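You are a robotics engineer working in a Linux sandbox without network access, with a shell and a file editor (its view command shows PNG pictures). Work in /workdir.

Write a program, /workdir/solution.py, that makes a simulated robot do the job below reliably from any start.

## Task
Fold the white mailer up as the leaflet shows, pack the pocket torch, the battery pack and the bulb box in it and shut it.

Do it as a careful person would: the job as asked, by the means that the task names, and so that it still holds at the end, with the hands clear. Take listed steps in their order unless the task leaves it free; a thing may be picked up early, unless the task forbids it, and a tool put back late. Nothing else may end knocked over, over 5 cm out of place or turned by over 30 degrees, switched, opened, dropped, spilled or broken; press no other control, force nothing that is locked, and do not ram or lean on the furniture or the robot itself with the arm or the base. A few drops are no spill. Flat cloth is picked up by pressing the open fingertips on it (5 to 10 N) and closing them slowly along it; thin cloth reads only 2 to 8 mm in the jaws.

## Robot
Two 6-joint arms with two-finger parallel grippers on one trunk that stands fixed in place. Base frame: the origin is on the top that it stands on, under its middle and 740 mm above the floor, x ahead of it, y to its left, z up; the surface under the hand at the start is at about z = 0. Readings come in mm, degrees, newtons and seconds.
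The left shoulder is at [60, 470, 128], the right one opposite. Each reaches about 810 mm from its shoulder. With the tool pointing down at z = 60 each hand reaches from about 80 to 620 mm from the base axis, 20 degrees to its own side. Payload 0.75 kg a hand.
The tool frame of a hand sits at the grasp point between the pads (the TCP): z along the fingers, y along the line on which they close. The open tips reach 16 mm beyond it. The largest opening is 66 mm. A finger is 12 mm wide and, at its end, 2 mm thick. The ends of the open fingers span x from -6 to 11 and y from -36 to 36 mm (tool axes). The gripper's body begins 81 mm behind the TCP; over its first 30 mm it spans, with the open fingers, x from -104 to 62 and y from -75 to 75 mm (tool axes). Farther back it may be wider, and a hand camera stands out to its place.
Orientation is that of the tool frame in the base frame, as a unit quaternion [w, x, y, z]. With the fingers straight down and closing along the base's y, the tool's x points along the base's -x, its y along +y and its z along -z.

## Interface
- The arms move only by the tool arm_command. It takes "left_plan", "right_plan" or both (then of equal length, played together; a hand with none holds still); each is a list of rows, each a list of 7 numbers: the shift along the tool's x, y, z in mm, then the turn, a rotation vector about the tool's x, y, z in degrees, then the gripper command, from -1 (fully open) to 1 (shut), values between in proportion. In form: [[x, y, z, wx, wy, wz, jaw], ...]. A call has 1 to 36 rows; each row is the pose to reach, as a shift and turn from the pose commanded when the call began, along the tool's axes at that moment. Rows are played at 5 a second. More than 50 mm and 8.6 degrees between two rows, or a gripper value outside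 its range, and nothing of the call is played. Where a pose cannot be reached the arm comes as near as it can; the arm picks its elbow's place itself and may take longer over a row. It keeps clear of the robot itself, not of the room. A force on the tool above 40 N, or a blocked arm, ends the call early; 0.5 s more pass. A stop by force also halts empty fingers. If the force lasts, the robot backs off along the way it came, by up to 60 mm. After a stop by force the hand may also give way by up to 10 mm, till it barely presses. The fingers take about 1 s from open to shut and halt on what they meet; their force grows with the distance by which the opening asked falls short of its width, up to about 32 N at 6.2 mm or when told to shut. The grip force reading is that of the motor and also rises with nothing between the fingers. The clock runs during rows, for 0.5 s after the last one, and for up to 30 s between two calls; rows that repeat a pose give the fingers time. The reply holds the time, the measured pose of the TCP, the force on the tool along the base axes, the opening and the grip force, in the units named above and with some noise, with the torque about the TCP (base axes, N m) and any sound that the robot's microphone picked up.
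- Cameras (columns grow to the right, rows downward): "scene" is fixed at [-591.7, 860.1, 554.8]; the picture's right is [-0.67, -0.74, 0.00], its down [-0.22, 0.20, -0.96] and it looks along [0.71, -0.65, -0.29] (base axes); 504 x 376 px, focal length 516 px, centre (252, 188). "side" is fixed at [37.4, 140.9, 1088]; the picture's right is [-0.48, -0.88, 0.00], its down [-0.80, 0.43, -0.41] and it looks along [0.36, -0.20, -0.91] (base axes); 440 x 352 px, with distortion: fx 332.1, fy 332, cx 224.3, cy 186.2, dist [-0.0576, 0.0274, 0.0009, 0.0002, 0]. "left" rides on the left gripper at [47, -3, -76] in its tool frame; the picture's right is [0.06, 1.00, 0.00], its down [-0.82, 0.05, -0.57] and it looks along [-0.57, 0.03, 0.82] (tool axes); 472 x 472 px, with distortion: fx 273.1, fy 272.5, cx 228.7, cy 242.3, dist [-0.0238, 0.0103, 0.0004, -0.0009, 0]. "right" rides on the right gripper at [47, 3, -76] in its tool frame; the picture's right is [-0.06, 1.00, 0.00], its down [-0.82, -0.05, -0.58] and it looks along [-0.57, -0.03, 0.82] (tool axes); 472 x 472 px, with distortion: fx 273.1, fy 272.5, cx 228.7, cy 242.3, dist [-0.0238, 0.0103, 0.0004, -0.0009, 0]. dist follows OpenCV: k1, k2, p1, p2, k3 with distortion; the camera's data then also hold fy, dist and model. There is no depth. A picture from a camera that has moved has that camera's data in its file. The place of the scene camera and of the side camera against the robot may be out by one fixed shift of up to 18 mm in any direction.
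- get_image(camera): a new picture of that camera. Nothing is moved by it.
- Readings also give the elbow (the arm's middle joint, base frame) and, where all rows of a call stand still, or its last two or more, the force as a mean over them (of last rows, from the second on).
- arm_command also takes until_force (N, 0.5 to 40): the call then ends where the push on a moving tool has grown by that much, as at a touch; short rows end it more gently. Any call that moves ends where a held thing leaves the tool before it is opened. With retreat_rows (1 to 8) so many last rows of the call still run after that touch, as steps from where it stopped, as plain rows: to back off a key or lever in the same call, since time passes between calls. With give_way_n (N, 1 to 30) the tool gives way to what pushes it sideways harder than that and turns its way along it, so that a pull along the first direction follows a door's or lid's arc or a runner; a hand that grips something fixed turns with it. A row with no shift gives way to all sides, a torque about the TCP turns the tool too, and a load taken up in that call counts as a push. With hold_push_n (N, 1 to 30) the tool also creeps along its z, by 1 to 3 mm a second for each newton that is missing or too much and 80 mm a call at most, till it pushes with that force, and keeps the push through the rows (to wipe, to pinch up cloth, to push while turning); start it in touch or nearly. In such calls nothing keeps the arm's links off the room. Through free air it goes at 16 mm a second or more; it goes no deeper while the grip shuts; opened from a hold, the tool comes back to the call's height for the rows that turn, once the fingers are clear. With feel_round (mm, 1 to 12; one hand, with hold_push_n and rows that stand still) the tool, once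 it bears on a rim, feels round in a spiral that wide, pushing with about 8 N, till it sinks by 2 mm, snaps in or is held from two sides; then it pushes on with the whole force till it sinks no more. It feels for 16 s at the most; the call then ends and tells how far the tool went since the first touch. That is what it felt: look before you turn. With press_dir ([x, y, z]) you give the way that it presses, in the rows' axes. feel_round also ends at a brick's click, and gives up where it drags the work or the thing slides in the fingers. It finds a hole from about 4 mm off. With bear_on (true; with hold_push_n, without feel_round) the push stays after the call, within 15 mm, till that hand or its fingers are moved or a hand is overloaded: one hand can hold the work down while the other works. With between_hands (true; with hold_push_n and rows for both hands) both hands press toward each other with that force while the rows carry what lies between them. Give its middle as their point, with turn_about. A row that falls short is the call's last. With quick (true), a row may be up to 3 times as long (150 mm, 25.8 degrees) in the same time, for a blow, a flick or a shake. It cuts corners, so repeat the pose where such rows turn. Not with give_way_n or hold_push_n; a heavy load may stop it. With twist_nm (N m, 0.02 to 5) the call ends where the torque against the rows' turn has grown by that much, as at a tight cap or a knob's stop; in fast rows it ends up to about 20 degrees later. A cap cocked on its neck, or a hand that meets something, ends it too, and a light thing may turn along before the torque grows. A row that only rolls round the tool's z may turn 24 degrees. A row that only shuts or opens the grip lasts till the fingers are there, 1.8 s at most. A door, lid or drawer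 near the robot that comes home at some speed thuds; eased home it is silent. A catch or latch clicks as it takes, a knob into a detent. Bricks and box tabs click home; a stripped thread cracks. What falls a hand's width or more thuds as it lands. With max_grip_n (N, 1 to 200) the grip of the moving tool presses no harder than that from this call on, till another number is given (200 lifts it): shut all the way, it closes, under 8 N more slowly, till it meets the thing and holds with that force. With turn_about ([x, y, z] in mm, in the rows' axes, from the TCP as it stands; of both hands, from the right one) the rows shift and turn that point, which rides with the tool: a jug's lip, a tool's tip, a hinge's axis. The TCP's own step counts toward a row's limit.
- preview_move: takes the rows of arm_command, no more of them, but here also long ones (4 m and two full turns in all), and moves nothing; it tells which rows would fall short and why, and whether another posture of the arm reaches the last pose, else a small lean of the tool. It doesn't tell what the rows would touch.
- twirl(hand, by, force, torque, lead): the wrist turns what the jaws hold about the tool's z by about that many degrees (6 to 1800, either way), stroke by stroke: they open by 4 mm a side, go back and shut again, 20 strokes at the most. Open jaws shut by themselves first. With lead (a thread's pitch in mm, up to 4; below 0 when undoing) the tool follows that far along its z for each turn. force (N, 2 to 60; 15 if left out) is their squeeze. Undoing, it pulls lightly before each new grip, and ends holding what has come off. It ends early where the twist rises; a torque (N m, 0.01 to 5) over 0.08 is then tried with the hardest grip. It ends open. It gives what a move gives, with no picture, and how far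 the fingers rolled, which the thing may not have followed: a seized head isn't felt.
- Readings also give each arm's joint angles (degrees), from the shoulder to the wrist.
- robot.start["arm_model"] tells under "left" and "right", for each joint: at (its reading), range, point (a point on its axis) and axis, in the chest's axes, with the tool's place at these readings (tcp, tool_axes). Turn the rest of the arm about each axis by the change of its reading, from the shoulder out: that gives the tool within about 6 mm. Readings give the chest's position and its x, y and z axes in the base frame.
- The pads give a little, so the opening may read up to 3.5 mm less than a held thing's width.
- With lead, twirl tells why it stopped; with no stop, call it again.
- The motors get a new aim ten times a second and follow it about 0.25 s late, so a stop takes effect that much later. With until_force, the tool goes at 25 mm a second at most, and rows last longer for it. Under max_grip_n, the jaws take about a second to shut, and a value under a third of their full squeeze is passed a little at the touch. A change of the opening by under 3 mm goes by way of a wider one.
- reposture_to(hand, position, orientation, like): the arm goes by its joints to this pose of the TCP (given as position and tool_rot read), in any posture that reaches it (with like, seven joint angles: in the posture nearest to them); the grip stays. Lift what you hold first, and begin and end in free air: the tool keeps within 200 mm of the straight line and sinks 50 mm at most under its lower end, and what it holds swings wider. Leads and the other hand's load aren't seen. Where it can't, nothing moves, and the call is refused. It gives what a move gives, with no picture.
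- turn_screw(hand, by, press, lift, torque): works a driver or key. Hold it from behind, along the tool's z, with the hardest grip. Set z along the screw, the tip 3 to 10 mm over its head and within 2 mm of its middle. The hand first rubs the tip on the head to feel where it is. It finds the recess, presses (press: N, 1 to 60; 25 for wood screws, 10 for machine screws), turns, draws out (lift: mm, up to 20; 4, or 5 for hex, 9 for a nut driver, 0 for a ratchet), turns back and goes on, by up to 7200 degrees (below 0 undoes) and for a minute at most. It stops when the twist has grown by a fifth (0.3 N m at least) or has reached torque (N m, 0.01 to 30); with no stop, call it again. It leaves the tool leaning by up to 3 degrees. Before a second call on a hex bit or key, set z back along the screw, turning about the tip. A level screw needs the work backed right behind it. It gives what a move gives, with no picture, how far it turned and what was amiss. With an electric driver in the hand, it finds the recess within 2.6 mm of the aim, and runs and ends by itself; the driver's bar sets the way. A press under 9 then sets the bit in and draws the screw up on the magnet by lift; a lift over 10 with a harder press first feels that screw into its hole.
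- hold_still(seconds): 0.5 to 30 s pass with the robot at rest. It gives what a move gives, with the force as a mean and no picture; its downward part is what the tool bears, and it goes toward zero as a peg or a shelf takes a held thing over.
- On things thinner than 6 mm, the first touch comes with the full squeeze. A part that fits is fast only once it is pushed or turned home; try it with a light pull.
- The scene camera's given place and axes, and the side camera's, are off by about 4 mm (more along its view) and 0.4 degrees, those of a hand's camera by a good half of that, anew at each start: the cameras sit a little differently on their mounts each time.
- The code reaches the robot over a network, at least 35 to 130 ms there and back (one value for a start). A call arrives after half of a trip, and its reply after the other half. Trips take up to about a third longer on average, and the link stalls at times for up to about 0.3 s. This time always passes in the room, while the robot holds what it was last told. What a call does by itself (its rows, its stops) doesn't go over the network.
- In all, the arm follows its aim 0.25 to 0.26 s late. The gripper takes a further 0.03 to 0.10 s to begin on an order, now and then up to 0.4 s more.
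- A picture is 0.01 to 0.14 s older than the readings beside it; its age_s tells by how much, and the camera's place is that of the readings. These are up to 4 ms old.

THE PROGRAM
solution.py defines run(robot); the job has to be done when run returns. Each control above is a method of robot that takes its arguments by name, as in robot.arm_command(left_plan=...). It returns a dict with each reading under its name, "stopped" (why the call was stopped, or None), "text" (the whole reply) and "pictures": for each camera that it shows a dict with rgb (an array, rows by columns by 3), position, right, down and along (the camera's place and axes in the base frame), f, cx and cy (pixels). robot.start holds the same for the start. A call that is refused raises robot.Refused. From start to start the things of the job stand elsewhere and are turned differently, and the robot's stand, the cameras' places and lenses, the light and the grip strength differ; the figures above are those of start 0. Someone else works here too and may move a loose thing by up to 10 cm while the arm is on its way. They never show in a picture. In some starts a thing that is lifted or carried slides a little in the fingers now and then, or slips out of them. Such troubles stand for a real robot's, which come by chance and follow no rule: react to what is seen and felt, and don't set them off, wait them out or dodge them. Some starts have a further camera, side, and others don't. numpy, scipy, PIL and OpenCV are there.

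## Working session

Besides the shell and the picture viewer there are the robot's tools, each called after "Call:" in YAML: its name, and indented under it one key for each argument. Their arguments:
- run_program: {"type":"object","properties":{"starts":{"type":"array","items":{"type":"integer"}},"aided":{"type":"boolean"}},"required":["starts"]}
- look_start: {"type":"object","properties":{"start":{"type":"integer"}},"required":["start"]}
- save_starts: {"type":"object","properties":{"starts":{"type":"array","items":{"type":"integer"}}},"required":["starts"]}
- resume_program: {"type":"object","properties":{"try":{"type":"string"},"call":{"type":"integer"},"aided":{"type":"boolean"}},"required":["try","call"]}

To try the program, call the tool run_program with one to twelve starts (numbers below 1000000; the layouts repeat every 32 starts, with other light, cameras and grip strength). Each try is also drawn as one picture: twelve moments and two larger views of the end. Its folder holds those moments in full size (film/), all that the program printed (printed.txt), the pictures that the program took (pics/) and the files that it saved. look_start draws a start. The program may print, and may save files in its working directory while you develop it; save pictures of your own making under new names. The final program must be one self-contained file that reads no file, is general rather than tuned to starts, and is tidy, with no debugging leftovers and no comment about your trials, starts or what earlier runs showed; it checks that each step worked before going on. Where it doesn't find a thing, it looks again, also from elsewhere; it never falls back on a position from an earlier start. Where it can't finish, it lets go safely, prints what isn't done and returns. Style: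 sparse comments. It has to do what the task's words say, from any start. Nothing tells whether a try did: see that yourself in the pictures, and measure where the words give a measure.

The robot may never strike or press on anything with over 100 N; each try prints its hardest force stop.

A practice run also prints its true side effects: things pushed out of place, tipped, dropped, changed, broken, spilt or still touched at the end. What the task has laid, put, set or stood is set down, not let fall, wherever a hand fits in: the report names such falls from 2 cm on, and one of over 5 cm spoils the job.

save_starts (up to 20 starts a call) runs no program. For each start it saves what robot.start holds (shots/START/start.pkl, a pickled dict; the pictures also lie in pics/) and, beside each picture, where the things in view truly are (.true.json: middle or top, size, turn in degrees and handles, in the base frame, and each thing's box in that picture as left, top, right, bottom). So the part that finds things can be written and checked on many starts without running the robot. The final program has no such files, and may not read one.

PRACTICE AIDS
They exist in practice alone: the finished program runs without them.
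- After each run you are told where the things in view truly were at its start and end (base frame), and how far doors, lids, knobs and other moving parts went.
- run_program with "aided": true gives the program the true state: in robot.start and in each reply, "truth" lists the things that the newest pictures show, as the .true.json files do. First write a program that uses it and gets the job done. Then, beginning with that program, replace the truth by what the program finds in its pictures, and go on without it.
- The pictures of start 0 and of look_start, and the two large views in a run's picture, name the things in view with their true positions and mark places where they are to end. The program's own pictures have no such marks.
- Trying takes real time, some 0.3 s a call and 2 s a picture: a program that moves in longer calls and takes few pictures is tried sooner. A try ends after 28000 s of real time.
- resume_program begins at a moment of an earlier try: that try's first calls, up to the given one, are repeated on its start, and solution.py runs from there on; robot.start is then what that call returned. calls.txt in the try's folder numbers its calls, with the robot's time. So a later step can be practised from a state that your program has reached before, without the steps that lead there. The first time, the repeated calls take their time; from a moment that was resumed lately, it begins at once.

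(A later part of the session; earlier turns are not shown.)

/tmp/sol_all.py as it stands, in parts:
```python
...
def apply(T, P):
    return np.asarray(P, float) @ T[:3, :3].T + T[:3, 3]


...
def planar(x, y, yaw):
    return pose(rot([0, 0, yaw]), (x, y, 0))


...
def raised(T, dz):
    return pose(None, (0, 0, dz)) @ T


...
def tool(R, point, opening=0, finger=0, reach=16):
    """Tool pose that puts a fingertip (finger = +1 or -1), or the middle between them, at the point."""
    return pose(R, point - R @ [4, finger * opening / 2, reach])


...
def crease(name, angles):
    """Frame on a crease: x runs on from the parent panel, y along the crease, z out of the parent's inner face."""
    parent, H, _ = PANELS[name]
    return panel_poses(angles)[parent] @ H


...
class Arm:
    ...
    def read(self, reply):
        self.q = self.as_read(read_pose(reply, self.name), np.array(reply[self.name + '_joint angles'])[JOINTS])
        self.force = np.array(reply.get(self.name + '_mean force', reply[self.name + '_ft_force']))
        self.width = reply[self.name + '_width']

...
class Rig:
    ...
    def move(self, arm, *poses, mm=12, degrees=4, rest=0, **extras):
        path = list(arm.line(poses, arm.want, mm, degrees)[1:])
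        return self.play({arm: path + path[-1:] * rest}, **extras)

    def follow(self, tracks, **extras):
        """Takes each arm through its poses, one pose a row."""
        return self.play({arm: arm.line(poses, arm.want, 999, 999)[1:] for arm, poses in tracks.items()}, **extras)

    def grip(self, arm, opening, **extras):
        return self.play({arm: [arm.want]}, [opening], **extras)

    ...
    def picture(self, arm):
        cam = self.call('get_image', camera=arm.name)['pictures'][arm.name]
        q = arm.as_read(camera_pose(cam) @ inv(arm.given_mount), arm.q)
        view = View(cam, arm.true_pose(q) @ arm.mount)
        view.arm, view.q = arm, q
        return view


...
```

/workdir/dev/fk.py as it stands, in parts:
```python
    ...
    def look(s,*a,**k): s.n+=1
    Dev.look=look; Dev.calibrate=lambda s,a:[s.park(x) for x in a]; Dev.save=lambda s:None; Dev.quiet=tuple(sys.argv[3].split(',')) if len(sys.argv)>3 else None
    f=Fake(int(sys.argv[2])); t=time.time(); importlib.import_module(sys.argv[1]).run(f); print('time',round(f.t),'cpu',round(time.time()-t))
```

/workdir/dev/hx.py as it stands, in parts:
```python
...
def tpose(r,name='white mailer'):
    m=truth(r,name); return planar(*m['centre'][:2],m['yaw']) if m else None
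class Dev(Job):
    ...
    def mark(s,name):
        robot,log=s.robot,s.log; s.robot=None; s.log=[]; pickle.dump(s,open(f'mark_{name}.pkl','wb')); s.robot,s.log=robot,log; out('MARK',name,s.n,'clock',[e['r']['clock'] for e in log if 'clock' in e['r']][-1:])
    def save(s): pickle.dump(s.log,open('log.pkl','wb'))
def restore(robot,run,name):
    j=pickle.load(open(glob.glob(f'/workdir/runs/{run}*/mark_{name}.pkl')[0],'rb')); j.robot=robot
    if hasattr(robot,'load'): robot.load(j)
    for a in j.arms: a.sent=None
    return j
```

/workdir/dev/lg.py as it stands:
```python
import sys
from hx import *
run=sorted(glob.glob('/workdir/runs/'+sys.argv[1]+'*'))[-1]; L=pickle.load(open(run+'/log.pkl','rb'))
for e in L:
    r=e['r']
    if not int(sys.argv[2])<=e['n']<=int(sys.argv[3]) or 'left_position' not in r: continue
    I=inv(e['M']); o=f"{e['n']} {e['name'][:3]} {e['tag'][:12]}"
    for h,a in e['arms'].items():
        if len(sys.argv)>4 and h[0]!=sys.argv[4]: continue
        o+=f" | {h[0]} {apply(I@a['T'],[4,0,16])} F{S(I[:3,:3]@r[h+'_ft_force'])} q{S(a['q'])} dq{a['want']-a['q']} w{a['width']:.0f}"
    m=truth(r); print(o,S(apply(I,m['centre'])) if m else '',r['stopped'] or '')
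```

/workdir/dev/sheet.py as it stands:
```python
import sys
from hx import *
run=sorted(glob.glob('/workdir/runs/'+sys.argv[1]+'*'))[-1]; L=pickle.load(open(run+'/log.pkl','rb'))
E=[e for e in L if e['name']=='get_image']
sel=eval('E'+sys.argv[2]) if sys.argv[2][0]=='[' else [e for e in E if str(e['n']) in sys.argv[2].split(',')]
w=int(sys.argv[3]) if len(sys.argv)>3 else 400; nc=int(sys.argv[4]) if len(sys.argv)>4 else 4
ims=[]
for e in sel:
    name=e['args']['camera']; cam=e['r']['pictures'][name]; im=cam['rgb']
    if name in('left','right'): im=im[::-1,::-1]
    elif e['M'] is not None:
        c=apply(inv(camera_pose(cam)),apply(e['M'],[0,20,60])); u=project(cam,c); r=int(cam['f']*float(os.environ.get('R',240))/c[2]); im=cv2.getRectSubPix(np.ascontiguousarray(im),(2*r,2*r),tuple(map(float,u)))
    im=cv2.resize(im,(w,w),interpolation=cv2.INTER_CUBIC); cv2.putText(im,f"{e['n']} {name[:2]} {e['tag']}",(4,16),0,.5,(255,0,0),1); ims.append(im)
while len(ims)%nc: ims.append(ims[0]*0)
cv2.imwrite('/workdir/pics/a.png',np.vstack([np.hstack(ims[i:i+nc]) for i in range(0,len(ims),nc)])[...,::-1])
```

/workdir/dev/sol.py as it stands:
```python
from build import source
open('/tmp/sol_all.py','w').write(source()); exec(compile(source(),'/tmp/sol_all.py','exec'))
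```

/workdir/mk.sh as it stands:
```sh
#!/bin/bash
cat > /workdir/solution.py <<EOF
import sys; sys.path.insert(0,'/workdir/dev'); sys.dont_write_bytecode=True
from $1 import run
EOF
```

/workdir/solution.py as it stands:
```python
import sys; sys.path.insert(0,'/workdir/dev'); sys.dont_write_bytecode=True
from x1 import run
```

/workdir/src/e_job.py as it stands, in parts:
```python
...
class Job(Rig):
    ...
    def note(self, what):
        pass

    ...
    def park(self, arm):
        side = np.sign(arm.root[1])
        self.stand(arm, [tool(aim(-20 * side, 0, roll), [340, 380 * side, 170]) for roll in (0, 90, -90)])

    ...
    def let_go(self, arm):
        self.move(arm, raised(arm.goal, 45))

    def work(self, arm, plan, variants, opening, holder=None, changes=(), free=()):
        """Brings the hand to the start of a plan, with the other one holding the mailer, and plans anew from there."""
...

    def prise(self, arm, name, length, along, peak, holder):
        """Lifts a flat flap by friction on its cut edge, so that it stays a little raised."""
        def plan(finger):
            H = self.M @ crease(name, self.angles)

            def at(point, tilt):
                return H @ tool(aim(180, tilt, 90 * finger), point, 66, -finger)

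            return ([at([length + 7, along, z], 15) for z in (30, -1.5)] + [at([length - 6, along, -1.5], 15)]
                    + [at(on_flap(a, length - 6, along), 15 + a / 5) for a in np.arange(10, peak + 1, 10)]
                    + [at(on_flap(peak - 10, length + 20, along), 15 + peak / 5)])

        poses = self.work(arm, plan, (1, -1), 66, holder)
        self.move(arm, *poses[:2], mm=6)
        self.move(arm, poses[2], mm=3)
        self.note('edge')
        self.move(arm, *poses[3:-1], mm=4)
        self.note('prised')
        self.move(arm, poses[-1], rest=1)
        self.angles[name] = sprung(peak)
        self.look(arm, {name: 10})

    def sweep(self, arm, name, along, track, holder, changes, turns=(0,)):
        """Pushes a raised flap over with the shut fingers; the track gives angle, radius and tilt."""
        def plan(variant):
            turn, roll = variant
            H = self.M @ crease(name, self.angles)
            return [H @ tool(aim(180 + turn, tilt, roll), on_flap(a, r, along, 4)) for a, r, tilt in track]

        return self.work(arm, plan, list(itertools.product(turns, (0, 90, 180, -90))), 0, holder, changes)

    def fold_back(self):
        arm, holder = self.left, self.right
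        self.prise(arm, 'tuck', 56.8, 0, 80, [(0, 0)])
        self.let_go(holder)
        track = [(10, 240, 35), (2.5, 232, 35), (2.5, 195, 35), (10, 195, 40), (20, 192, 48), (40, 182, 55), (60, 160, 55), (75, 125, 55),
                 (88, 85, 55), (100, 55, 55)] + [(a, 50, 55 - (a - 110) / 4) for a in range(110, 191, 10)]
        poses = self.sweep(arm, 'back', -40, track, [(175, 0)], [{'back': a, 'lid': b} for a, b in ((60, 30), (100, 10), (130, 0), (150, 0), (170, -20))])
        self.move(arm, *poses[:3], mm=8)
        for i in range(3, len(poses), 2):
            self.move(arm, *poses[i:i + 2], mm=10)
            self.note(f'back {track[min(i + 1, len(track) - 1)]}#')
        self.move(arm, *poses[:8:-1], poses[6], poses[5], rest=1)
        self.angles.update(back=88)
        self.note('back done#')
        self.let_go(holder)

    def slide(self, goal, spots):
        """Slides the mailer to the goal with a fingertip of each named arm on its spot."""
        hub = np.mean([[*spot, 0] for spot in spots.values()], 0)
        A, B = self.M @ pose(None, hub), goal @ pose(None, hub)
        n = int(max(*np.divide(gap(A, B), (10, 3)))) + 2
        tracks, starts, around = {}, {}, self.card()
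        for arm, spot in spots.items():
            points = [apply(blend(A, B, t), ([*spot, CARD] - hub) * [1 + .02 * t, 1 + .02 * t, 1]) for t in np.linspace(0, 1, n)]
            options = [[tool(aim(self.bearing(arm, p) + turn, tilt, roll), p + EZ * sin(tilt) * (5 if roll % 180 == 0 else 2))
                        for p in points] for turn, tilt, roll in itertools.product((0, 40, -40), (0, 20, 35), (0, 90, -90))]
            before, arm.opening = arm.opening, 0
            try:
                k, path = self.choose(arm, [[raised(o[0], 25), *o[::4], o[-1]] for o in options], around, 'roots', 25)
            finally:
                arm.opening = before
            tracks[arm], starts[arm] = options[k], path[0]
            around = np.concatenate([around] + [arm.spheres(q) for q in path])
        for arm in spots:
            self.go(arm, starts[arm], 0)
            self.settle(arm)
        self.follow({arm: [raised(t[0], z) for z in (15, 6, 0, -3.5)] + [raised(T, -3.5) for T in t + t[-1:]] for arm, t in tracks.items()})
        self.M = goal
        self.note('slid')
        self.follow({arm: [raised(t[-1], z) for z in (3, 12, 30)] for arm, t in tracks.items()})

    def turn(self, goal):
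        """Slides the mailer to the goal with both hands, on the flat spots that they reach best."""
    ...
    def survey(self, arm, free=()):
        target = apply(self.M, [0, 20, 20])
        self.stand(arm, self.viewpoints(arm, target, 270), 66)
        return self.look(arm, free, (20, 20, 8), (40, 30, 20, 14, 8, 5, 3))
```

View /workdir/pics/a.png

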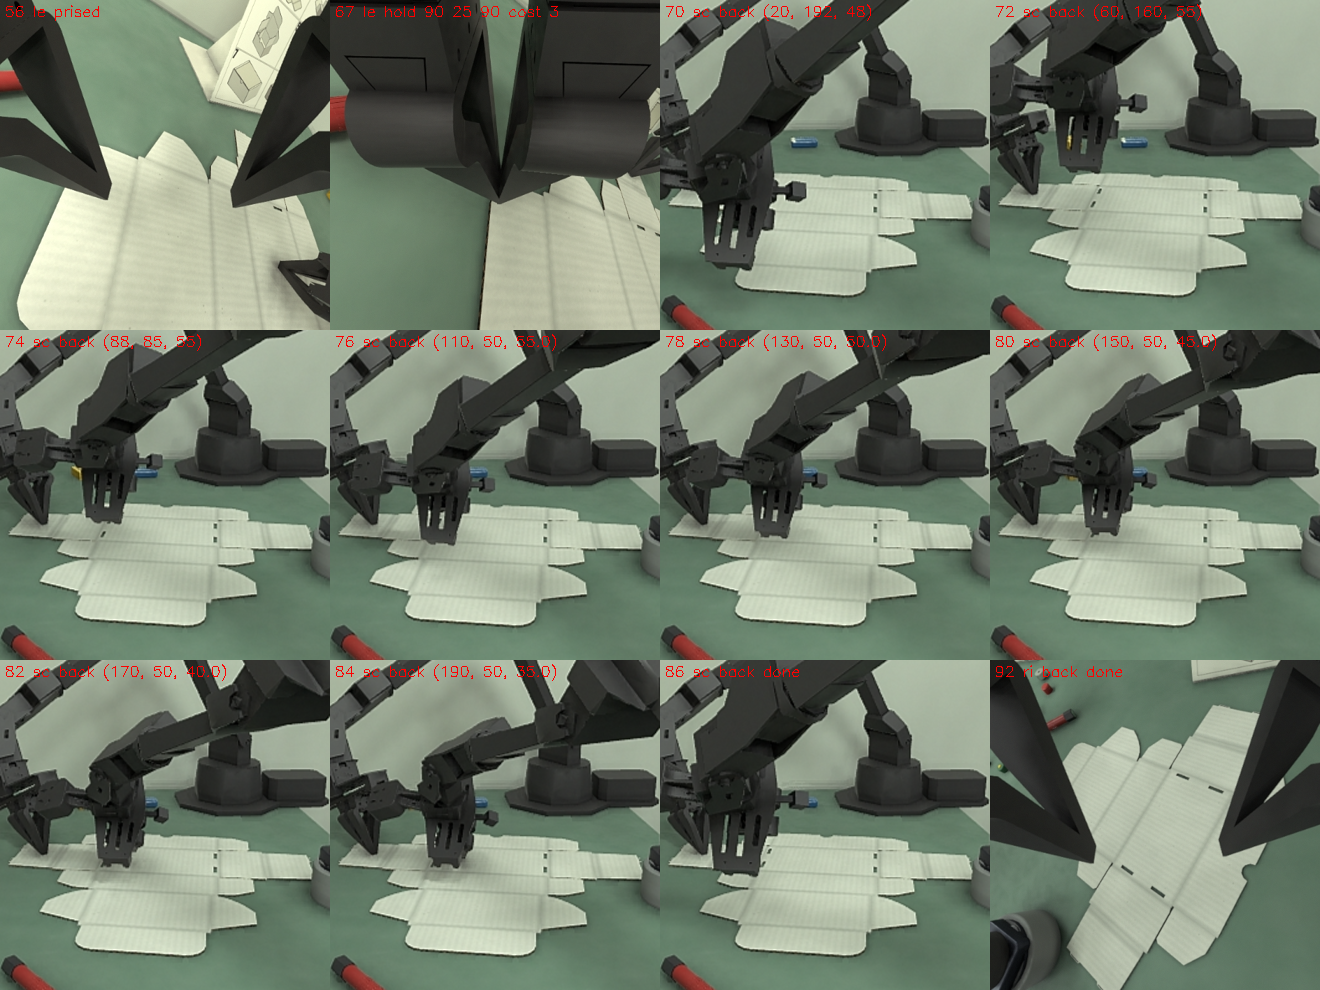

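```bash
cd /workdir; python3 dev/lg.py 019 31 37; python3 dev/lg.py 019 49 55; cat dev/exp3.py | head -30
```

```text
31 rep work ((0, 24 | l [ -1.5 244.2  29.1] F(-4,4,0) q(57,21,101,-2,37,84) dq[-0.2  0.2 -0.2  0.1  0.1 -0.1] w0 | r [  9.7   4.  193. ] F(0,2,-2) q(78,1,101,-35,86,-71) dq[-0.1  0.2  0.2  0.4 -0.  -0.1] w65 (3,1,2) 
32 arm work ((0, 24 | l [  0.2 244.9  29.1] F(-5,3,1) q(57,21,101,-2,38,84) dq[ 0.1  0.   0.1 -0.2 -0.1  0.3] w0 | r [  9.6   4.1 193.2] F(0,1,-2) q(78,1,101,-35,86,-71) dq[-0.1  0.3  0.1  0.4  0.  -0.2] w65 (3,1,2) 
33 arm work ((0, 24 | l [  0.7 245.1  29.2] F(-5,3,1) q(57,21,101,-2,37,84) dq[ 0.1  0.   0.  -0.2  0.1  0.1] w0 | r [  9.5   4.2 193.4] F(0,2,-2) q(78,1,101,-35,86,-71) dq[-0.1  0.3  0.2  0.2  0.  -0. ] w0 (3,1,2) 
34 rep work ((0, 24 | l [  1.  245.   29.3] F(-4,3,1) q(57,21,101,-2,37,84) dq[ 0.1 -0.   0.1 -0.2  0.   0.1] w0 | r [-108.7  -79.7   28.7] F(-1,5,-2) q(79,-5,134,0,51,-52) dq[-0.3  0.   0.1  0.2 -0.1 -0.3] w0 (3,1,2) 
35 arm work ((0, 24 | l [  1.2 244.9  29.4] F(-4,2,1) q(57,21,101,-1,37,84) dq[ 0.1 -0.   0.2 -0.2 -0.   0.1] w0 | r [-108.8  -80.1   28. ] F(-2,5,-1) q(79,-5,134,0,50,-52) dq[-0.1  0.1 -0.1 -0.   0.2 -0.3] w0 (3,1,2) 
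36 arm work ((0, 24 | l [-123.1  267.8    4.2] F(6,-3,0) q(65,7,129,-1,23,83) dq[0.3 0.5 0.1 0.  0.4 0.4] w0 | r [-115.7  -79.2    2. ] F(4,-5,13) q(80,-1,135,0,44,-52) dq[ 0.4  0.4  0.1  0.2 -0.3  0.3] w0 (-21,21,2) 
37 arm slid | l [  0.1 247.1  33.7] F(1,0,-4) q(66,3,126,-2,30,83) dq[-0.2 -0.1  0.2  0.  -0.2  0.1] w0 | r [-109.6  -83.    32.4] F(1,0,-4) q(81,-5,133,1,51,-53) dq[ 0.2  0.  -0.1 -0.5  0.3  0.5] w0 (16,-20,2) 
49 arm hold -90 25  | l [  0.4 250.9  39.5] F(5,-5,-1) q(55,15,107,12,48,31) dq[ 0.2 -0.1  0.1  0.2 -0.4 -0.2] w66 | r [0.1 0.7 5. ] F(-1,-5,15) q(78,18,113,-29,58,-61) dq[-0.3  0.7  0.1  0.4 -0.7 -0.2] w0 (3,1,2) 
50 arm hold -90 25  | l [  0.3 248.9  39.9] F(6,-5,-2) q(55,15,107,12,48,30) dq[ 0.1 -0.1  0.1 -0.3 -0.1  0.1] w66 | r [0.1 0.7 5. ] F(-2,-5,15) q(78,18,113,-29,58,-61) dq[-0.3  0.7  0.1  0.4 -0.7 -0.2] w0 (3,1,2) 
52 arm look 71 0.99 | l [  0.7 250.9  10.8] F(-1,-1,7) q(55,18,109,14,43,28) dq[ 0.3  0.6 -0.5 -0.3  0.3  0.1] w66 | r [-3.9  1.2  5. ] F(-2,-5,14) q(78,18,113,-29,58,-61) dq[-0.3  0.7  0.1  0.4 -0.7 -0.2] w0 (-1,2,2) 
53 arm look 71 0.99 | l [  3.1 242.1  10.3] F(-3,7,5) q(56,19,106,12,44,31) dq[ 0.8  0.3 -0.   0.5 -0.8 -0.2] w66 | r [-4.   1.3  5. ] F(-2,-5,15) q(78,18,113,-29,58,-61) dq[-0.3  0.7  0.1  0.4 -0.7 -0.2] w0 (-1,2,2) 
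54 arm edge | l [ -0.1 200.   69.8] F(-4,4,1) q(54,14,107,31,41,17) dq[-0.1  0.3 -0.   0.7 -0.1 -0.5] w66 | r [-3.4 -0.2  5.2] F(-2,-4,15) q(78,18,113,-29,59,-61) dq[-0.2  0.7  0.1  0.4 -1.  -0.2] w0 (0,-2,2) 
55 arm prised | l [  0.7 217.6  91. ] F(6,-5,-2) q(52,10,108,31,44,17) dq[ 0.2  0.2 -0.1 -0.  -0.  -0.1] w66 | r [-3.4 -0.1  5.2] F(-2,-5,15) q(78,18,113,-29,59,-61) dq[-0.2  0.7  0.1  0.4 -1.  -0.2] w0 (0,-1,2) 
from dbg import *
def run(robot):
    b=restore(robot,'011','held'); L,R=b.L,b.R; M=b.M
    try:
        low=np.array([4,-33,16.]); N=('outer-','top-','inner-')
        RL=aim(0,15,90); P=lambda x,z:M@at(RL,[x,0,z],low)
        b.swing({L:P(-232,40)}); b.settle(L); b.move({L:P(-228,-1)},mm=6); b.move({L:P(-215,-1)},mm=3); o=''
        for a in (10,20,30,40,50):
            RL=aim(0,15+a/2,90); b.move({L:P(-158-57*np.cos(rad(a)),62*np.sin(rad(a)))},mm=3); p=xf(inv(M)@L.T,low)
            o+=f" [{p[0]:.0f},{p[2]:.1f} F{S((M[:3,:3].T@L.force)[[0,2]])} {ang(b,*N)}]"
        out(o); b.snap('left')
        b.move({L:P(-240,50)},hold=2); b.snap('scene'); out(' rel',ang(b,*N))
        Q=lambda a,r:P(-88.3-r*np.cos(rad(a))-3*np.sin(rad(a)),r*np.sin(rad(a))-3*np.cos(rad(a))+1.5)
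        RL=aim(0,58,0); low=TIP; b.swing({L:P(-250,50)},{L:1}); b.move({L:[Q(3,150),Q(3,112)]}); out('under',ang(b,*N)); mark(b,'under')
        for A in (30,50,70,90,110,130):
            b.move({L:[Q(a,105) for a in range(10,A+1,10)]}); b.snap('scene'); o=f'{A} {ang(b,*N)}'
            b.move({L:[Q(a,105) for a in range(A,9,-10)]+[Q(3,105)]},mm=20,hold=2); b.snap('scene'); out(o,' rel',ang(b,*N))
        for t in (5,20): b.rec(robot.hold_still(seconds=t)); b.snap('scene'); out(t,ang(b,*N))
    finally: b.save()
```

```bash
cd /workdir; nproc; python3 - <<'E'
p='src/e_job.py'; s=open(p).read()
a=s.index("    def prise(self"); b=s.index("    def sweep(self")
s=s[:a]+'''    def measure(self, arm, name, guesses):
        """Looks for the angle of a crease, starting from each of the guesses."""
        view = self.picture(arm)
        fit = max((Fit([view], self.M, {**self.angles, name: a}, {name: 8}) for a in guesses), key=lambda f: f.matched)
        self.M, self.angles = fit.M, fit.angles
        self.note(f'look {fit.matched} {fit.share:.2f} {name}~{fit.angles[name]:.0f} {fit.support[name]}')
        return fit.angles[name]

    def prise(self, arm, name, length, along, peak=45):
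        """Raises a flat flap: one fingertip stands by its crease, the other pinches its cut edge and lifts it."""
        def plan(finger):
            H = self.M @ crease(name, self.angles)
            return [H @ tool(aim(180, 2.5 - a, 90 * finger), [length - 60, along, z], w, finger) for a, z, w in track]

        track = [(0, 25, 66), (0, -4, 66), (0, -4, 55)] + [(a, -4, 55 - a / 15) for a in np.arange(5, peak + 1, 5)]
        poses = self.work(arm, plan, (1, -1), 66)
        self.move(arm, *poses[:2], mm=6)
        self.note('down')
        self.follow({arm: poses[2:3] * 2}, openings=[55] * 2)
        self.note('edge')
        self.follow({arm: poses[3:]}, openings=[t[2] for t in track[3:]])
        self.note('prised#')
        self.grip(arm, 66)
        self.move(arm, raised(poses[-1], 20), raised(poses[0], 35), degrees=8)
        self.measure(arm, name, (0, 12, 24))

'''+s[b:]
s=s.replace("""        self.prise(arm, 'tuck', 56.8, 0, 80, [(0, 0)])
        self.let_go(holder)
""","")
s=s.replace("[raised(t[0], z) for z in (15, 6, 0, -3.5)] + [raised(T, -3.5) for T in t + t[-1:]]","[raised(t[0], z) for z in (15, 6, 0)] + [raised(T, -self.depth(arm, T, 9)) for T in t + t[-1:]]")
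s=s.replace("""    def slide(self""","""    def depth(self, arm, T, force):
        \"\"\"How far below a surface the hand has to aim to press with about that force.\"\"\"
        return 1.5 + force * 4.6e-6 * norm((T[:3, 3] - arm.root)[:2]) ** 2

    def slide(self""")
open(p,'w').write(s)
E
cat > dev/x2.py <<'E'
from hx import *
def run(robot):
    j=restore(robot,'019','placed'); L,R=j.arms
    try:
        j.turn(planar(215,-125,0)); j.park(L); j.survey(R)
        j.prise(R,'front',62.5,40); j.park(R)
        j.prise(L,'tuck',56.8,0); j.mark('prised')
        j.fold_back(); j.park(L); j.survey(R,{'back':10,'lid':15}); j.mark('back')
    finally: j.save()
E
cd dev; cat >> fk.py <<'E'
E
sed -i 's/Dev.look=look;/Dev.look=look; Dev.measure=lambda s,a,n,g:s.angles.update({n:g[-1]}) or g[-1];/' fk.py; python3 fk.py x2 2 'back (' ; cd ..; ./mk.sh x2
```

```text
2
 41 work ((0, 245), (-108, -80)):
 46 slid: r(-109,-83,-1) e(0,0,0) F(0,-3,-1)
 51 work 1 cost 3:
 55 down: r(40,-88,-4) e(0,0,0) F(0,-3,-1)
 56 edge: r(40,-82,-4) e(0,0,0) F(0,-3,-1)
 58 prised: r(40,-74,15) e(0,0,0) F(0,-3,-1)
 61 work -1 cost 2:
 65 down: l(0,247,-4) e(0,0,0) F(0,-1,-3)
 66 edge: l(0,241,-4) e(0,0,0) F(0,-1,-3)
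 68 prised: l(0,233,15) e(0,0,0) F(0,-1,-3)
MARK prised 70 clock [40.39999999999999]
 70 work (0, 0) cost 5:
 73 hold 90 25 180 cost 2: r(175,0,-1) e(0,0,0) F(0,-3,-1)
 95 back done: l(40,194,115) e(0,0,0) F(0,-1,-3)
MARK back 101 clock [78.99999999999997]
time 79 cpu 1
```

Call:
resume_program:
  try: "019_start2"
  call: 41
  aided: true

```text
start 2: the program crashed; ended at 57 s after 0 calls; force stops 0; side effects: none; picture: runs/020_start2/film.png
truly, at the start (base frame, mm): white mailer middle [247.0, -228.0, 2.0], turned -22.0 degrees; pocket torch middle [390.0, 185.0, 9.0], turned -54.0 degrees; white mailer inside top [249.0, -225.0, 3.0], turned -22.0 degrees; battery pack middle [231.0, -447.0, 8.0], turned 1.0 degrees; bulb box middle [353.0, -453.0, 8.0], turned 112.0 degrees; white mailer tuck flap middle [340.0, -2.0, 2.0], turned to -0.0 degrees (shut 90.0, open 0.0); white mailer lid middle [311.0, -74.0, 2.0], turned to -0.0 degrees (shut 90.0, open 0.0); white mailer left lid wing middle [218.0, -36.0, 2.0], turned to 0.0 degrees (shut 90.0, open 0.0); white mailer back wall middle [279.0, -150.0, 2.0], turned to -0.0 degrees (shut 90.0, open 0.0); white mailer left back ear middle [179.0, -111.0, 2.0], turned to 0.0 degrees (shut 90.0, open 0.0); white mailer right lid wing middle [403.0, -112.0, 2.0], turned to 0.0 degrees (shut 90.0, open 0.0); white mailer right front ear middle [316.0, -346.0, 2.0], turned to -0.0 degrees (shut 90.0, open 0.0); white mailer right back ear middle [379.0, -193.0, 2.0], turned to 0.0 degrees (shut 90.0, open 0.0); white mailer right inner wall middle [422.0, -300.0, 2.0], turned to 0.0 degrees (shut 90.0, open 0.0); white mailer right wall top middle [391.0, -287.0, 2.0], turned to 0.0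 degrees (shut 90.0, open 0.0); white mailer right outer wall middle [358.0, -274.0, 2.0], turned to -0.0 degrees (shut 90.0, open 0.0)
truly, at the end (base frame, mm): white mailer middle [230.0, -144.0, 2.0], turned -11.0 degrees; pocket torch middle [390.0, 185.0, 9.0], turned -54.0 degrees; white mailer inside top [231.0, -141.0, 3.0], turned -11.0 degrees; battery pack middle [231.0, -447.0, 8.0], turned 1.0 degrees; bulb box middle [353.0, -453.0, 8.0], turned 112.0 degrees; reflector cup middle [328.0, 360.0, 12.0], turned -90.0 degrees; reflector cup middle [328.0, 435.0, 12.0], turned -90.0 degrees; lens disc middle [408.0, 360.0, 9.0], turned -90.0 degrees; white mailer front wall middle [214.0, -227.0, 2.0], turned to 0.0 degrees (shut 90.0, open 0.0); lens disc middle [408.0, 435.0, 9.0], turned -90.0 degrees; lamp module middle [258.0, 360.0, 8.0], turned -90.0 degrees; white mailer left front ear middle [108.0, -205.0, 2.0], turned to -0.0 degrees (shut 90.0, open 0.0); lamp module middle [258.0, 435.0, 8.0], turned -90.0 degrees; reflector cup middle [328.0, 285.0, 12.0], turned -90.0 degrees; white mailer left outer wall middle [112.0, -122.0, 2.0], turned to 0.0 degrees (shut 90.0, open 0.0); lens disc middle [408.0, 285.0, 9.0], turned -90.0 degrees
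truly, parts that move: white mailer tuck flap turns from 90 (shut) to 0 (open) degrees: -0 at the start, -0 to -0 on the way, -0 at the end; white mailer lid turns from 90 (shut) to 0 (open) degrees: -0 at the start, -0 to -0 on the way, -0 at the end; white mailer left lid wing turns from 90 (shut) to 0 (open) degrees: 0 at the start, 0 to 0 on the way, 0 at the end; white mailer back wall turns from 90 (shut) to 0 (open) degrees: -0 at the start, -0 to -0 on the way, 0 at the end; white mailer left back ear turns from 90 (shut) to 0 (open) degrees: 0 at the start, 0 to 0 on the way, 0 at the end; white mailer right lid wing turns from 90 (shut) to 0 (open) degrees: 0 at the start, 0 to 0 on the way, 0 at the end; white mailer right front ear turns from 90 (shut) to 0 (open) degrees: -0 at the start, -0 to -0 on the way, 0 at the end; white mailer right back ear turns from 90 (shut) to 0 (open) degrees: 0 at the start, 0 to 0 on the way, 0 at the end
Traceback (most recent call last):
  File "/workdir/dev/x2.py", line 3, in run
    j=restore(robot,'019','placed'); L,R=j.arms
  File "/workdir/dev/hx.py", line 46, in restore
    if hasattr(robot,'load'): robot.load(j)
                              ~~~~~~~~~~^^^
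TypeError: Robot.__getattr__.<locals>.call() takes 0 positional arguments but 1 was given
```

```bash
cd /workdir; cat runs/020*/dbg.txt; python3 dev/sheet.py 020 '[-16:]' 330 4
```

```text
cat: 'runs/020*/dbg.txt': No such file or directory
Traceback (most recent call last):
  File "/workdir/dev/sheet.py", line 3, in <module>
    run=sorted(glob.glob('/workdir/runs/'+sys.argv[1]+'*'))[-1]; L=pickle.load(open(run+'/log.pkl','rb'))
                                                                               ~~~~^^^^^^^^^^^^^^^^^^^^^
FileNotFoundError: [Errno 2] No such file or directory: '/workdir/runs/020_start2/log.pkl'
```

View /workdir/pics/a.png

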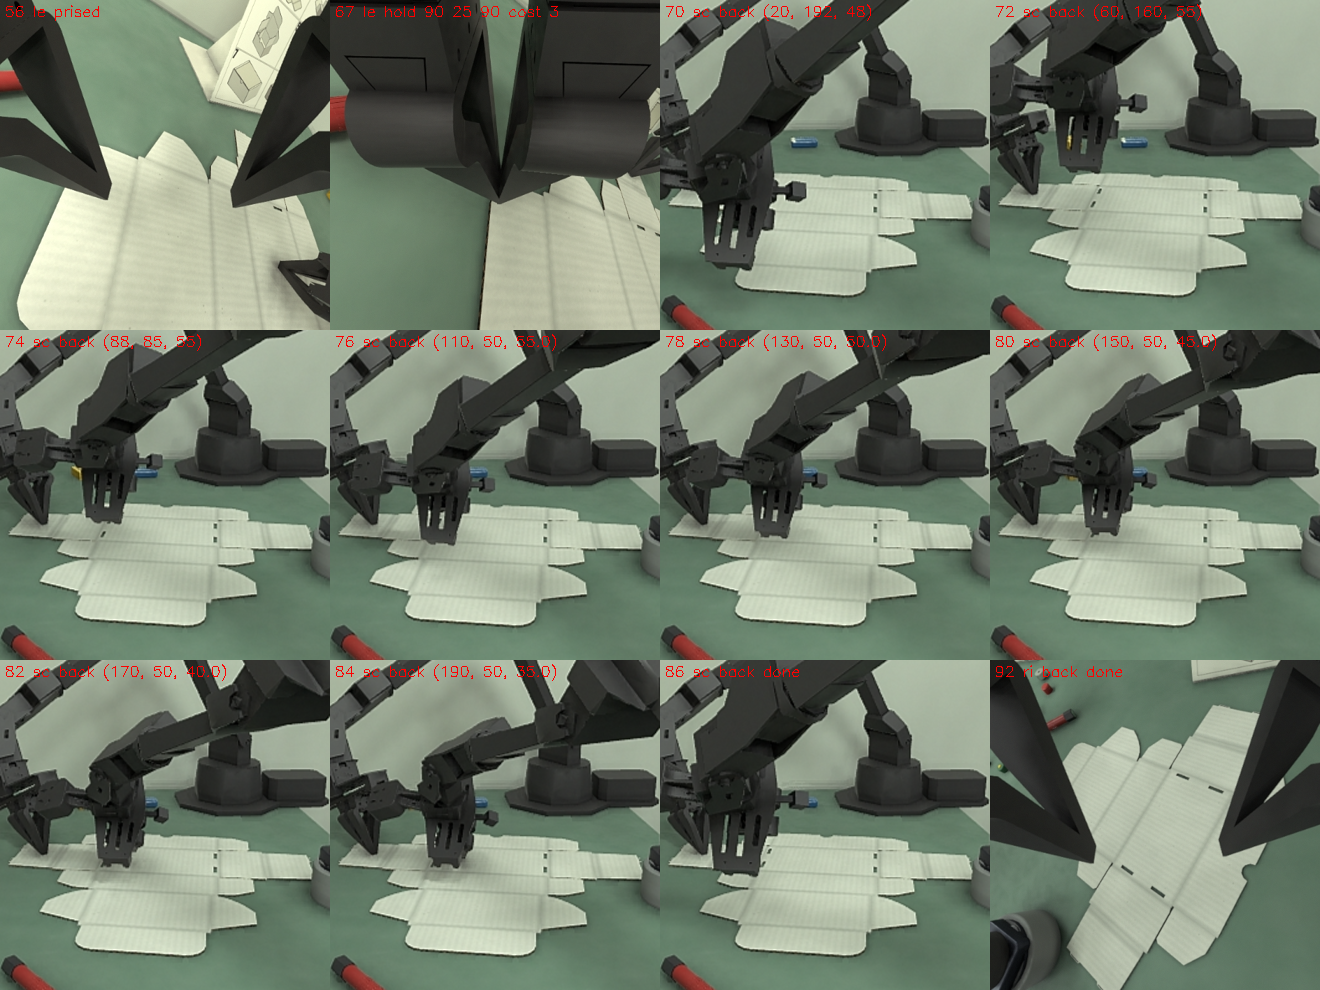

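```bash
cd /workdir; sed -i "s/    if hasattr(robot,'load'): robot.load(j)/    j.call('hold_still',seconds=.5); j.n-=1/" dev/hx.py; sed -i "s/^from hx import \*/from hx import *\ncv2.imwrite('\/workdir\/pics\/a.png',np.zeros((8,8,3),np.uint8))/" dev/sheet.py; sed -i "s/j.n-=1/pass/" dev/hx.py; tail -5 dev/hx.py
```

```text
def restore(robot,run,name):
    j=pickle.load(open(glob.glob(f'/workdir/runs/{run}*/mark_{name}.pkl')[0],'rb')); j.robot=robot
    j.call('hold_still',seconds=.5); pass
    for a in j.arms: a.sent=None
    return j
```

Call:
resume_program:
  try: "019_start2"
  call: 41
  aided: true

```text
start 2: the program ran to its end; ended at 144 s after 69 calls; force stops 0; side effects: none; picture: runs/021_start2/film.png
truly, at the start (base frame, mm): white mailer middle [247.0, -228.0, 2.0], turned -22.0 degrees; pocket torch middle [390.0, 185.0, 9.0], turned -54.0 degrees; white mailer inside top [249.0, -225.0, 3.0], turned -22.0 degrees; battery pack middle [231.0, -447.0, 8.0], turned 1.0 degrees; bulb box middle [353.0, -453.0, 8.0], turned 112.0 degrees; white mailer tuck flap middle [340.0, -2.0, 2.0], turned to -0.0 degrees (shut 90.0, open 0.0); white mailer lid middle [311.0, -74.0, 2.0], turned to -0.0 degrees (shut 90.0, open 0.0); white mailer left lid wing middle [218.0, -36.0, 2.0], turned to 0.0 degrees (shut 90.0, open 0.0); white mailer back wall middle [279.0, -150.0, 2.0], turned to -0.0 degrees (shut 90.0, open 0.0); white mailer left back ear middle [179.0, -111.0, 2.0], turned to 0.0 degrees (shut 90.0, open 0.0); white mailer right lid wing middle [403.0, -112.0, 2.0], turned to 0.0 degrees (shut 90.0, open 0.0); white mailer right front ear middle [316.0, -346.0, 2.0], turned to -0.0 degrees (shut 90.0, open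 0.0); white mailer right back ear middle [379.0, -193.0, 2.0], turned to 0.0 degrees (shut 90.0, open 0.0); white mailer right inner wall middle [422.0, -300.0, 2.0], turned to 0.0 degrees (shut 90.0, open 0.0); white mailer right wall top middle [391.0, -287.0, 2.0], turned to 0.0 degrees (shut 90.0, open 0.0); white mailer right outer wall middle [358.0, -274.0, 2.0], turned to -0.0 degrees (shut 90.0, open 0.0)
truly, at the end (base frame, mm): white mailer middle [224.0, -126.0, 2.0], turned -3.0 degrees; pocket torch middle [390.0, 185.0, 9.0], turned -54.0 degrees; white mailer inside top [225.0, -122.0, 3.0], turned -3.0 degrees; battery pack middle [231.0, -447.0, 8.0], turned 1.0 degrees; bulb box middle [353.0, -453.0, 8.0], turned 112.0 degrees; reflector cup middle [328.0, 360.0, 12.0], turned -90.0 degrees; reflector cup middle [328.0, 435.0, 12.0], turned -90.0 degrees; lens disc middle [408.0, 360.0, 9.0], turned -90.0 degrees; lens disc middle [408.0, 435.0, 9.0], turned -90.0 degrees; lamp module middle [258.0, 360.0, 8.0], turned -90.0 degrees; reflector cup middle [328.0, 285.0, 12.0], turned -90.0 degrees; lamp module middle [258.0, 435.0, 8.0], turned -90.0 degrees; lens disc middle [408.0, 285.0, 9.0], turned -90.0 degrees; white mailer front wall middle [220.0, -209.0, 9.0], turned to 14.7 degrees (shut 90.0, open 0.0); white mailer back wall middle [228.0, -42.0, 2.0], turned to 0.0 degrees (shut 90.0, open 0.0); alloy thumb nut middle [483.0, 380.0, 9.0], turned 90.0 degrees
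truly, parts that move: white mailer tuck flap turns from 90 (shut) to 0 (open) degrees: -0 at the start, -0 to 0.6 on the way, 0 at the end; white mailer lid turns from 90 (shut) to 0 (open) degrees: -0 at the start, -0.1 to -0 on the way, -0 at the end; white mailer left lid wing turns from 90 (shut) to 0 (open) degrees: 0 at the start, 0 to 0.1 on the way, 0.1 at the end; white mailer back wall turns from 90 (shut) to 0 (open) degrees: -0 at the start, -0.1 to -0 on the way, 0 at the end; white mailer left back ear turns from 90 (shut) to 0 (open) degrees: 0 at the start, 0 to 0 on the way, 0 at the end; white mailer right lid wing turns from 90 (shut) to 0 (open) degrees: 0 at the start, 0 to 0.1 on the way, 0.1 at the end; white mailer right front ear turns from 90 (shut) to 0 (open) degrees: -0 at the start, -0 to 0.2 on the way, 0.2 at the end; white mailer right back ear turns from 90 (shut) to 0 (open) degrees: 0 at the start, 0 to 0 on the way, 0 at the end
```

```bash
cd /workdir; cat runs/021*/dbg.txt; python3 dev/sheet.py 021 '[-16:]' 330 4
```

```text
 42 work ((0, 245), (-108, -80)): M(2,2,-1)
 47 slid: M(5,-2,-3) r(-108,-79,2) e(1,4,4) F(1,4,4)
 52 look 379 1.00 : M(2,0,0)
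 52 work 1 cost 3: M(2,0,0)
 56 look 103 0.90 : M(1,2,0)
 57 down: M(1,2,0) r(40,-88,2) e(0,0,6) F(-3,-3,24)
 58 edge: M(3,3,0) r(42,-86,2) e(2,-4,5) F(-5,-14,20)
 60 prised: front=44 M(5,9,0) r(44,-70,25) e(4,4,10) F(0,-2,15)
 63 look 80 0.99 front~13 (np.int64(2), np.int64(2)): front=15 M(1,2,0)
 64 work -1 cost 2: M(1,2,0)
 69 look 71 1.00 : M(-1,2,0)
 70 down: M(-1,2,0) l(3,248,3) e(3,1,7) F(-1,0,19)
 71 edge: M(1,0,0) l(4,244,3) e(4,3,6) F(-5,10,12)
 73 prised: M(2,-3,0) l(4,233,22) e(3,0,7) F(-1,6,6)
 76 look 71 0.99 tuck~1 (np.int64(43), np.int64(44)): M(0,1,0)
MARK prised 76 clock [100.7]
 76 work (0, -90) cost 3: M(0,1,0)
 81 hold 90 25 180 cost 2: M(0,2,0) r(176,1,7) e(1,1,8) F(1,-2,14)
 86 look 105 0.89 : M(-2,2,0)
 89 back (20, 192, 48): M(-2,2,0) l(40,234,63) e(0,0,-1) F(4,-3,-2)
 91 back (60, 160, 55): M(-2,2,0) l(41,136,138) e(1,0,0) F(-3,5,-1)
 93 back (88, 85, 55): M(-2,2,0) l(39,59,89) e(-1,0,2) F(-3,5,2)
 95 back (110, 50, 55.0): M(-2,2,0) l(39,39,51) e(-1,0,1) F(-4,6,3)
 97 back (130, 50, 50.0): M(-2,2,0) l(38,24,45) e(-2,0,2) F(-3,6,2)
 99 back (150, 50, 45.0): M(-2,2,0) l(39,11,33) e(-1,0,3) F(-4,7,2)
101 back (170, 50, 40.0): M(-2,2,0) l(40,4,16) e(0,0,2) F(-4,9,1)
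103 back (190, 50, 35.0): M(-1,2,0) l(41,1,4) e(1,-1,7) F(-4,10,4)
105 back done: M(-1,2,0) l(40,194,116) e(0,0,0) F(4,-5,-1)
110 look 273 0.81 back~98 lid~-15: M(2,0,0)
MARK back 110 clock [144.1]
```

View /workdir/pics/a.png

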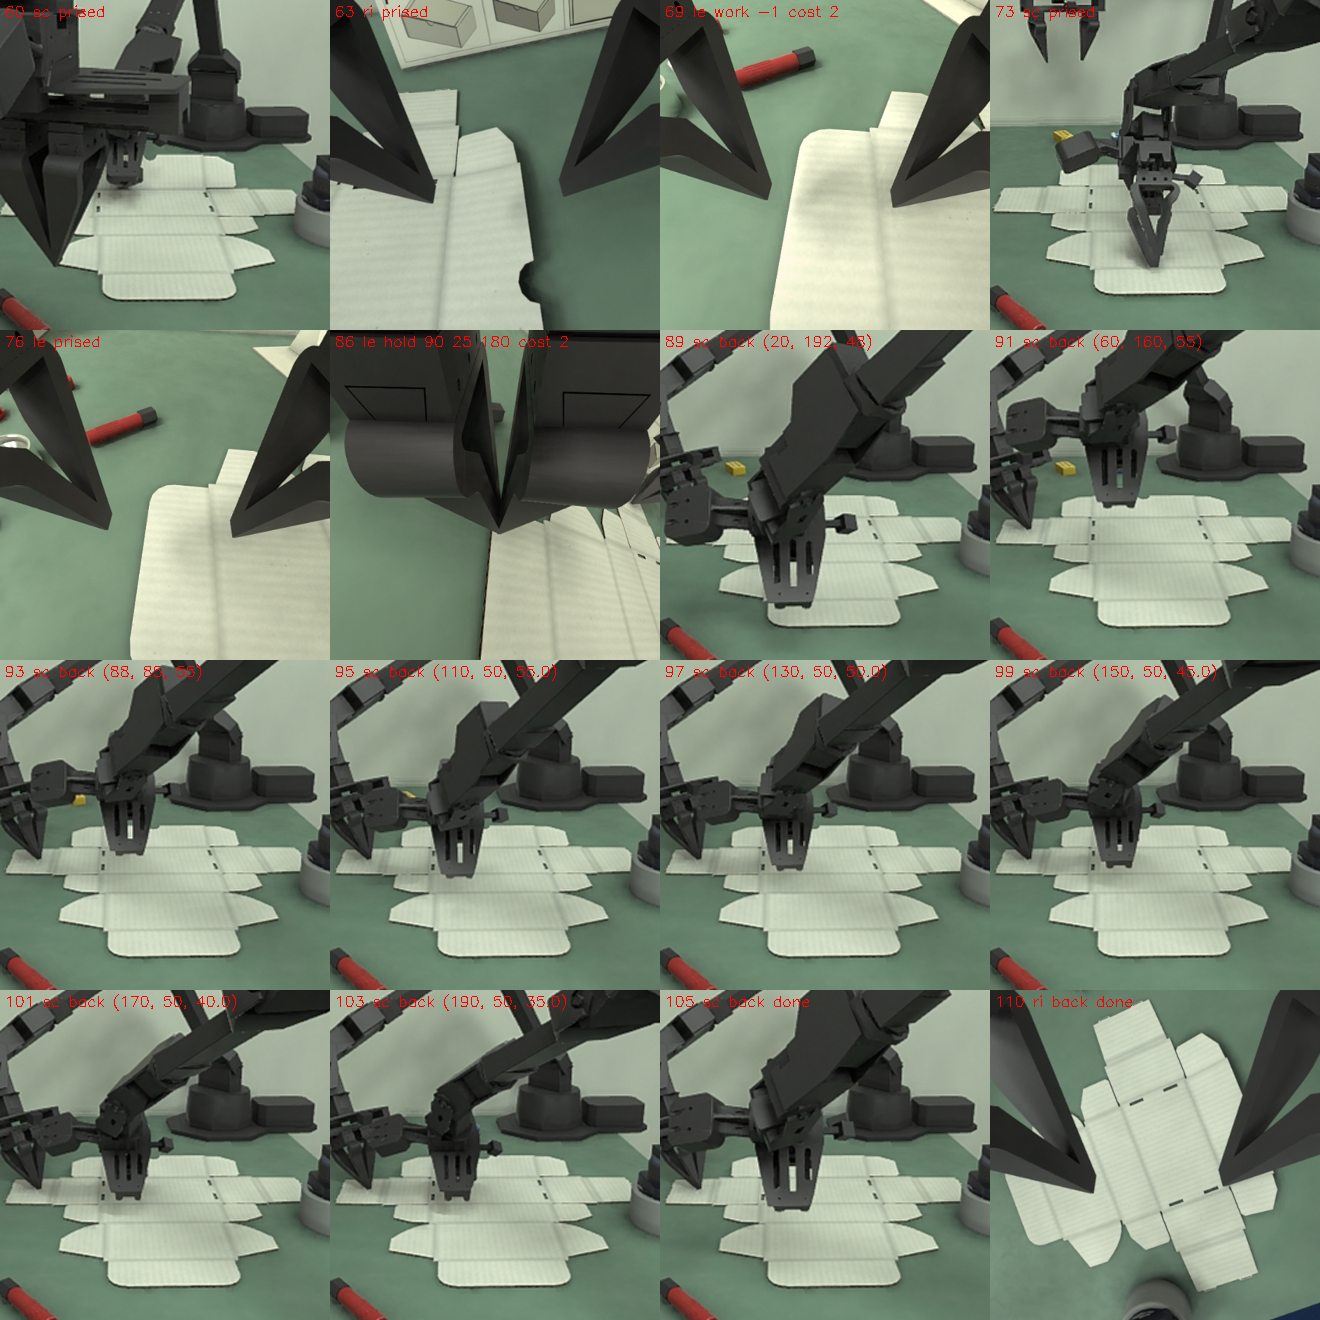

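```bash
cd /workdir; python3 - <<'E'
import sys; sys.path.insert(0,'dev')
from hx import *
L=pickle.load(open('runs/021_start2/log.pkl','rb'))
for e in L:
    r=e['r']
    for h,rg in (('right',range(56,62)),('left',range(69,75))):
        if e['n'] in rg and 'left_position' in r:
            a=e['arms'][h]; I=inv(tpose(r)) if tpose(r) is not None else inv(e['M']); w=a['width']
            print(e['n'],h,w,r[h+'_gripper_force'],[apply(inv(e['M'])@a['T'],[4,s*w/2,16]) for s in (1,-1)],r[h+'_torque'],e['ta'].get('tuck'),e['ta'].get('front'))
for t in L[-2]['r']['truth']+pickle.load(open('runs/019_start2/log.pkl','rb'))[1]['r']['truth']:
    if 'tuck' in t['name'] or 'front wall' in t['name']: print(t)
ims=[e['r']['pictures'] for e in L if e['n'] in (70,71,72)]
print([list(i) for i in ims])
if ims[0]: cv2.imwrite('pics/a.png',np.hstack([cv2.resize(i['left']['rgb'][::-1,::-1][200:360,100:340],None,fx=2,fy=2,interpolation=cv2.INTER_CUBIC) for i in ims])[...,::-1])
E
```

```text
57 right 65.9 0.0 [array([ 40.7, -54.9,   3.2]), array([  40.3, -120.8,    0.2])] [-1.09, 0.36, -0.12] 0.0 0.0
58 right 57.2 5.0 [array([ 41.9, -57.7,   2.8]), array([  41.4, -114.8,    0.2])] [-0.14, 0.09, -0.01] 0.0 0.0
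59 right 56.6 9.3 [array([ 44.1, -48.9,   6.7]), array([ 43.7, -91.7,  43.7])] [0.53, 0.14, -0.02] 0.0 43.3
61 right 63.8 0.1 [array([ 44.1, -47. ,   3.8]), array([ 43.5, -94.6,  46.3])] [0.18, 0.2, 0.03] 0.0 14.7
70 left 66.2 0.0 [array([  2.6, 280.8,   1. ]), array([  2.8, 214.7,   4.2])] [0.9, 0.18, 0.05] 0.0 14.7
71 left 56.0 2.2 [array([  4.1, 271.9,   1.2]), array([  4.6, 216. ,   3.9])] [-0.05, 0.09, -0.05] 0.0 14.7
72 left 51.5 0.1 [array([  3.3, 252. ,  38.7]), array([  3.8, 213.3,   4.7])] [-0.19, 0.0, 0.08] 0.6 14.7
74 left 62.6 0.0 [array([  3.2, 259.1,  47.3]), array([  3.8, 213.4,   4.5])] [-0.11, 0.03, -0.07] 0.6 14.7
{'name': 'white mailer front wall', 'centre': [220.0, -209.0, 9.0], 'moves': 'turns', 'axis': [-1.0, 0.05, 0.0], 'pivot': [222.0, -178.0, 2.0], 'now': 14.7, 'shut_open': [90.0, 0.0]}
{'name': 'white mailer front wall', 'centre': [215.0, -306.0, 2.0], 'moves': 'turns', 'axis': [-0.92, 0.38, 0.0], 'pivot': [227.0, -277.0, 2.0], 'now': 0.0, 'shut_open': [90.0, 0.0]}
{'name': 'white mailer tuck flap', 'centre': [340.0, -2.0, 2.0], 'handles': [[348.0, 17.0, 2.0]], 'moves': 'turns', 'axis': [0.92, -0.38, 0.0], 'pivot': [330.0, -27.0, 2.0], 'now': -0.0, 'shut_open': [90.0, 0.0]}
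[[], [], []]
```

```bash
cd /workdir; cat > dev/x3.py <<'E'
from hx import *
def run(robot):
    j=restore(robot,'019','placed'); L,R=j.arms
    try:
        j.park(R)
        for tilt,w1 in ((4,50),(6,45)):
            def plan(finger):
                H = j.M @ crease('tuck', j.angles)
                return [H @ tool(aim(180, t, 90 * finger), [-3, 0, z], w, finger) for t, z, w in track]
            track = [(tilt, 25, 66), (tilt, -4, 66), (tilt, -4, 57)] + [(-a, -4, 57) for a in (0,3,6,10,20,30,40)]
            poses = j.work(L, plan, (1, -1), 66)
            def rep(t):
                r=j.log[-1]['r']; j.note(f"{t} w{L.width} g{r['left_gripper_force']} {[apply(inv(j.M)@L.at,[4,s*L.width/2,16])[1:] for s in (1,-1)]}")
            j.move(L, *poses[:2], mm=6); rep('down'); j.picture(L)
            j.follow({L: poses[2:3] * 2}, openings=[w1] * 2); rep('edge'); j.picture(L)
            for T in poses[3:]:
                j.move(L,T); rep('lift')
                if T is poses[5]: j.picture(L)
            j.grip(L,66); j.move(L, raised(poses[-1], 20), raised(poses[0], 35), degrees=8)
            if j.measure(L,'tuck',(0,12,24))>8: break
    finally: j.save()
E
./mk.sh x3
```

```text
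(no output)
```

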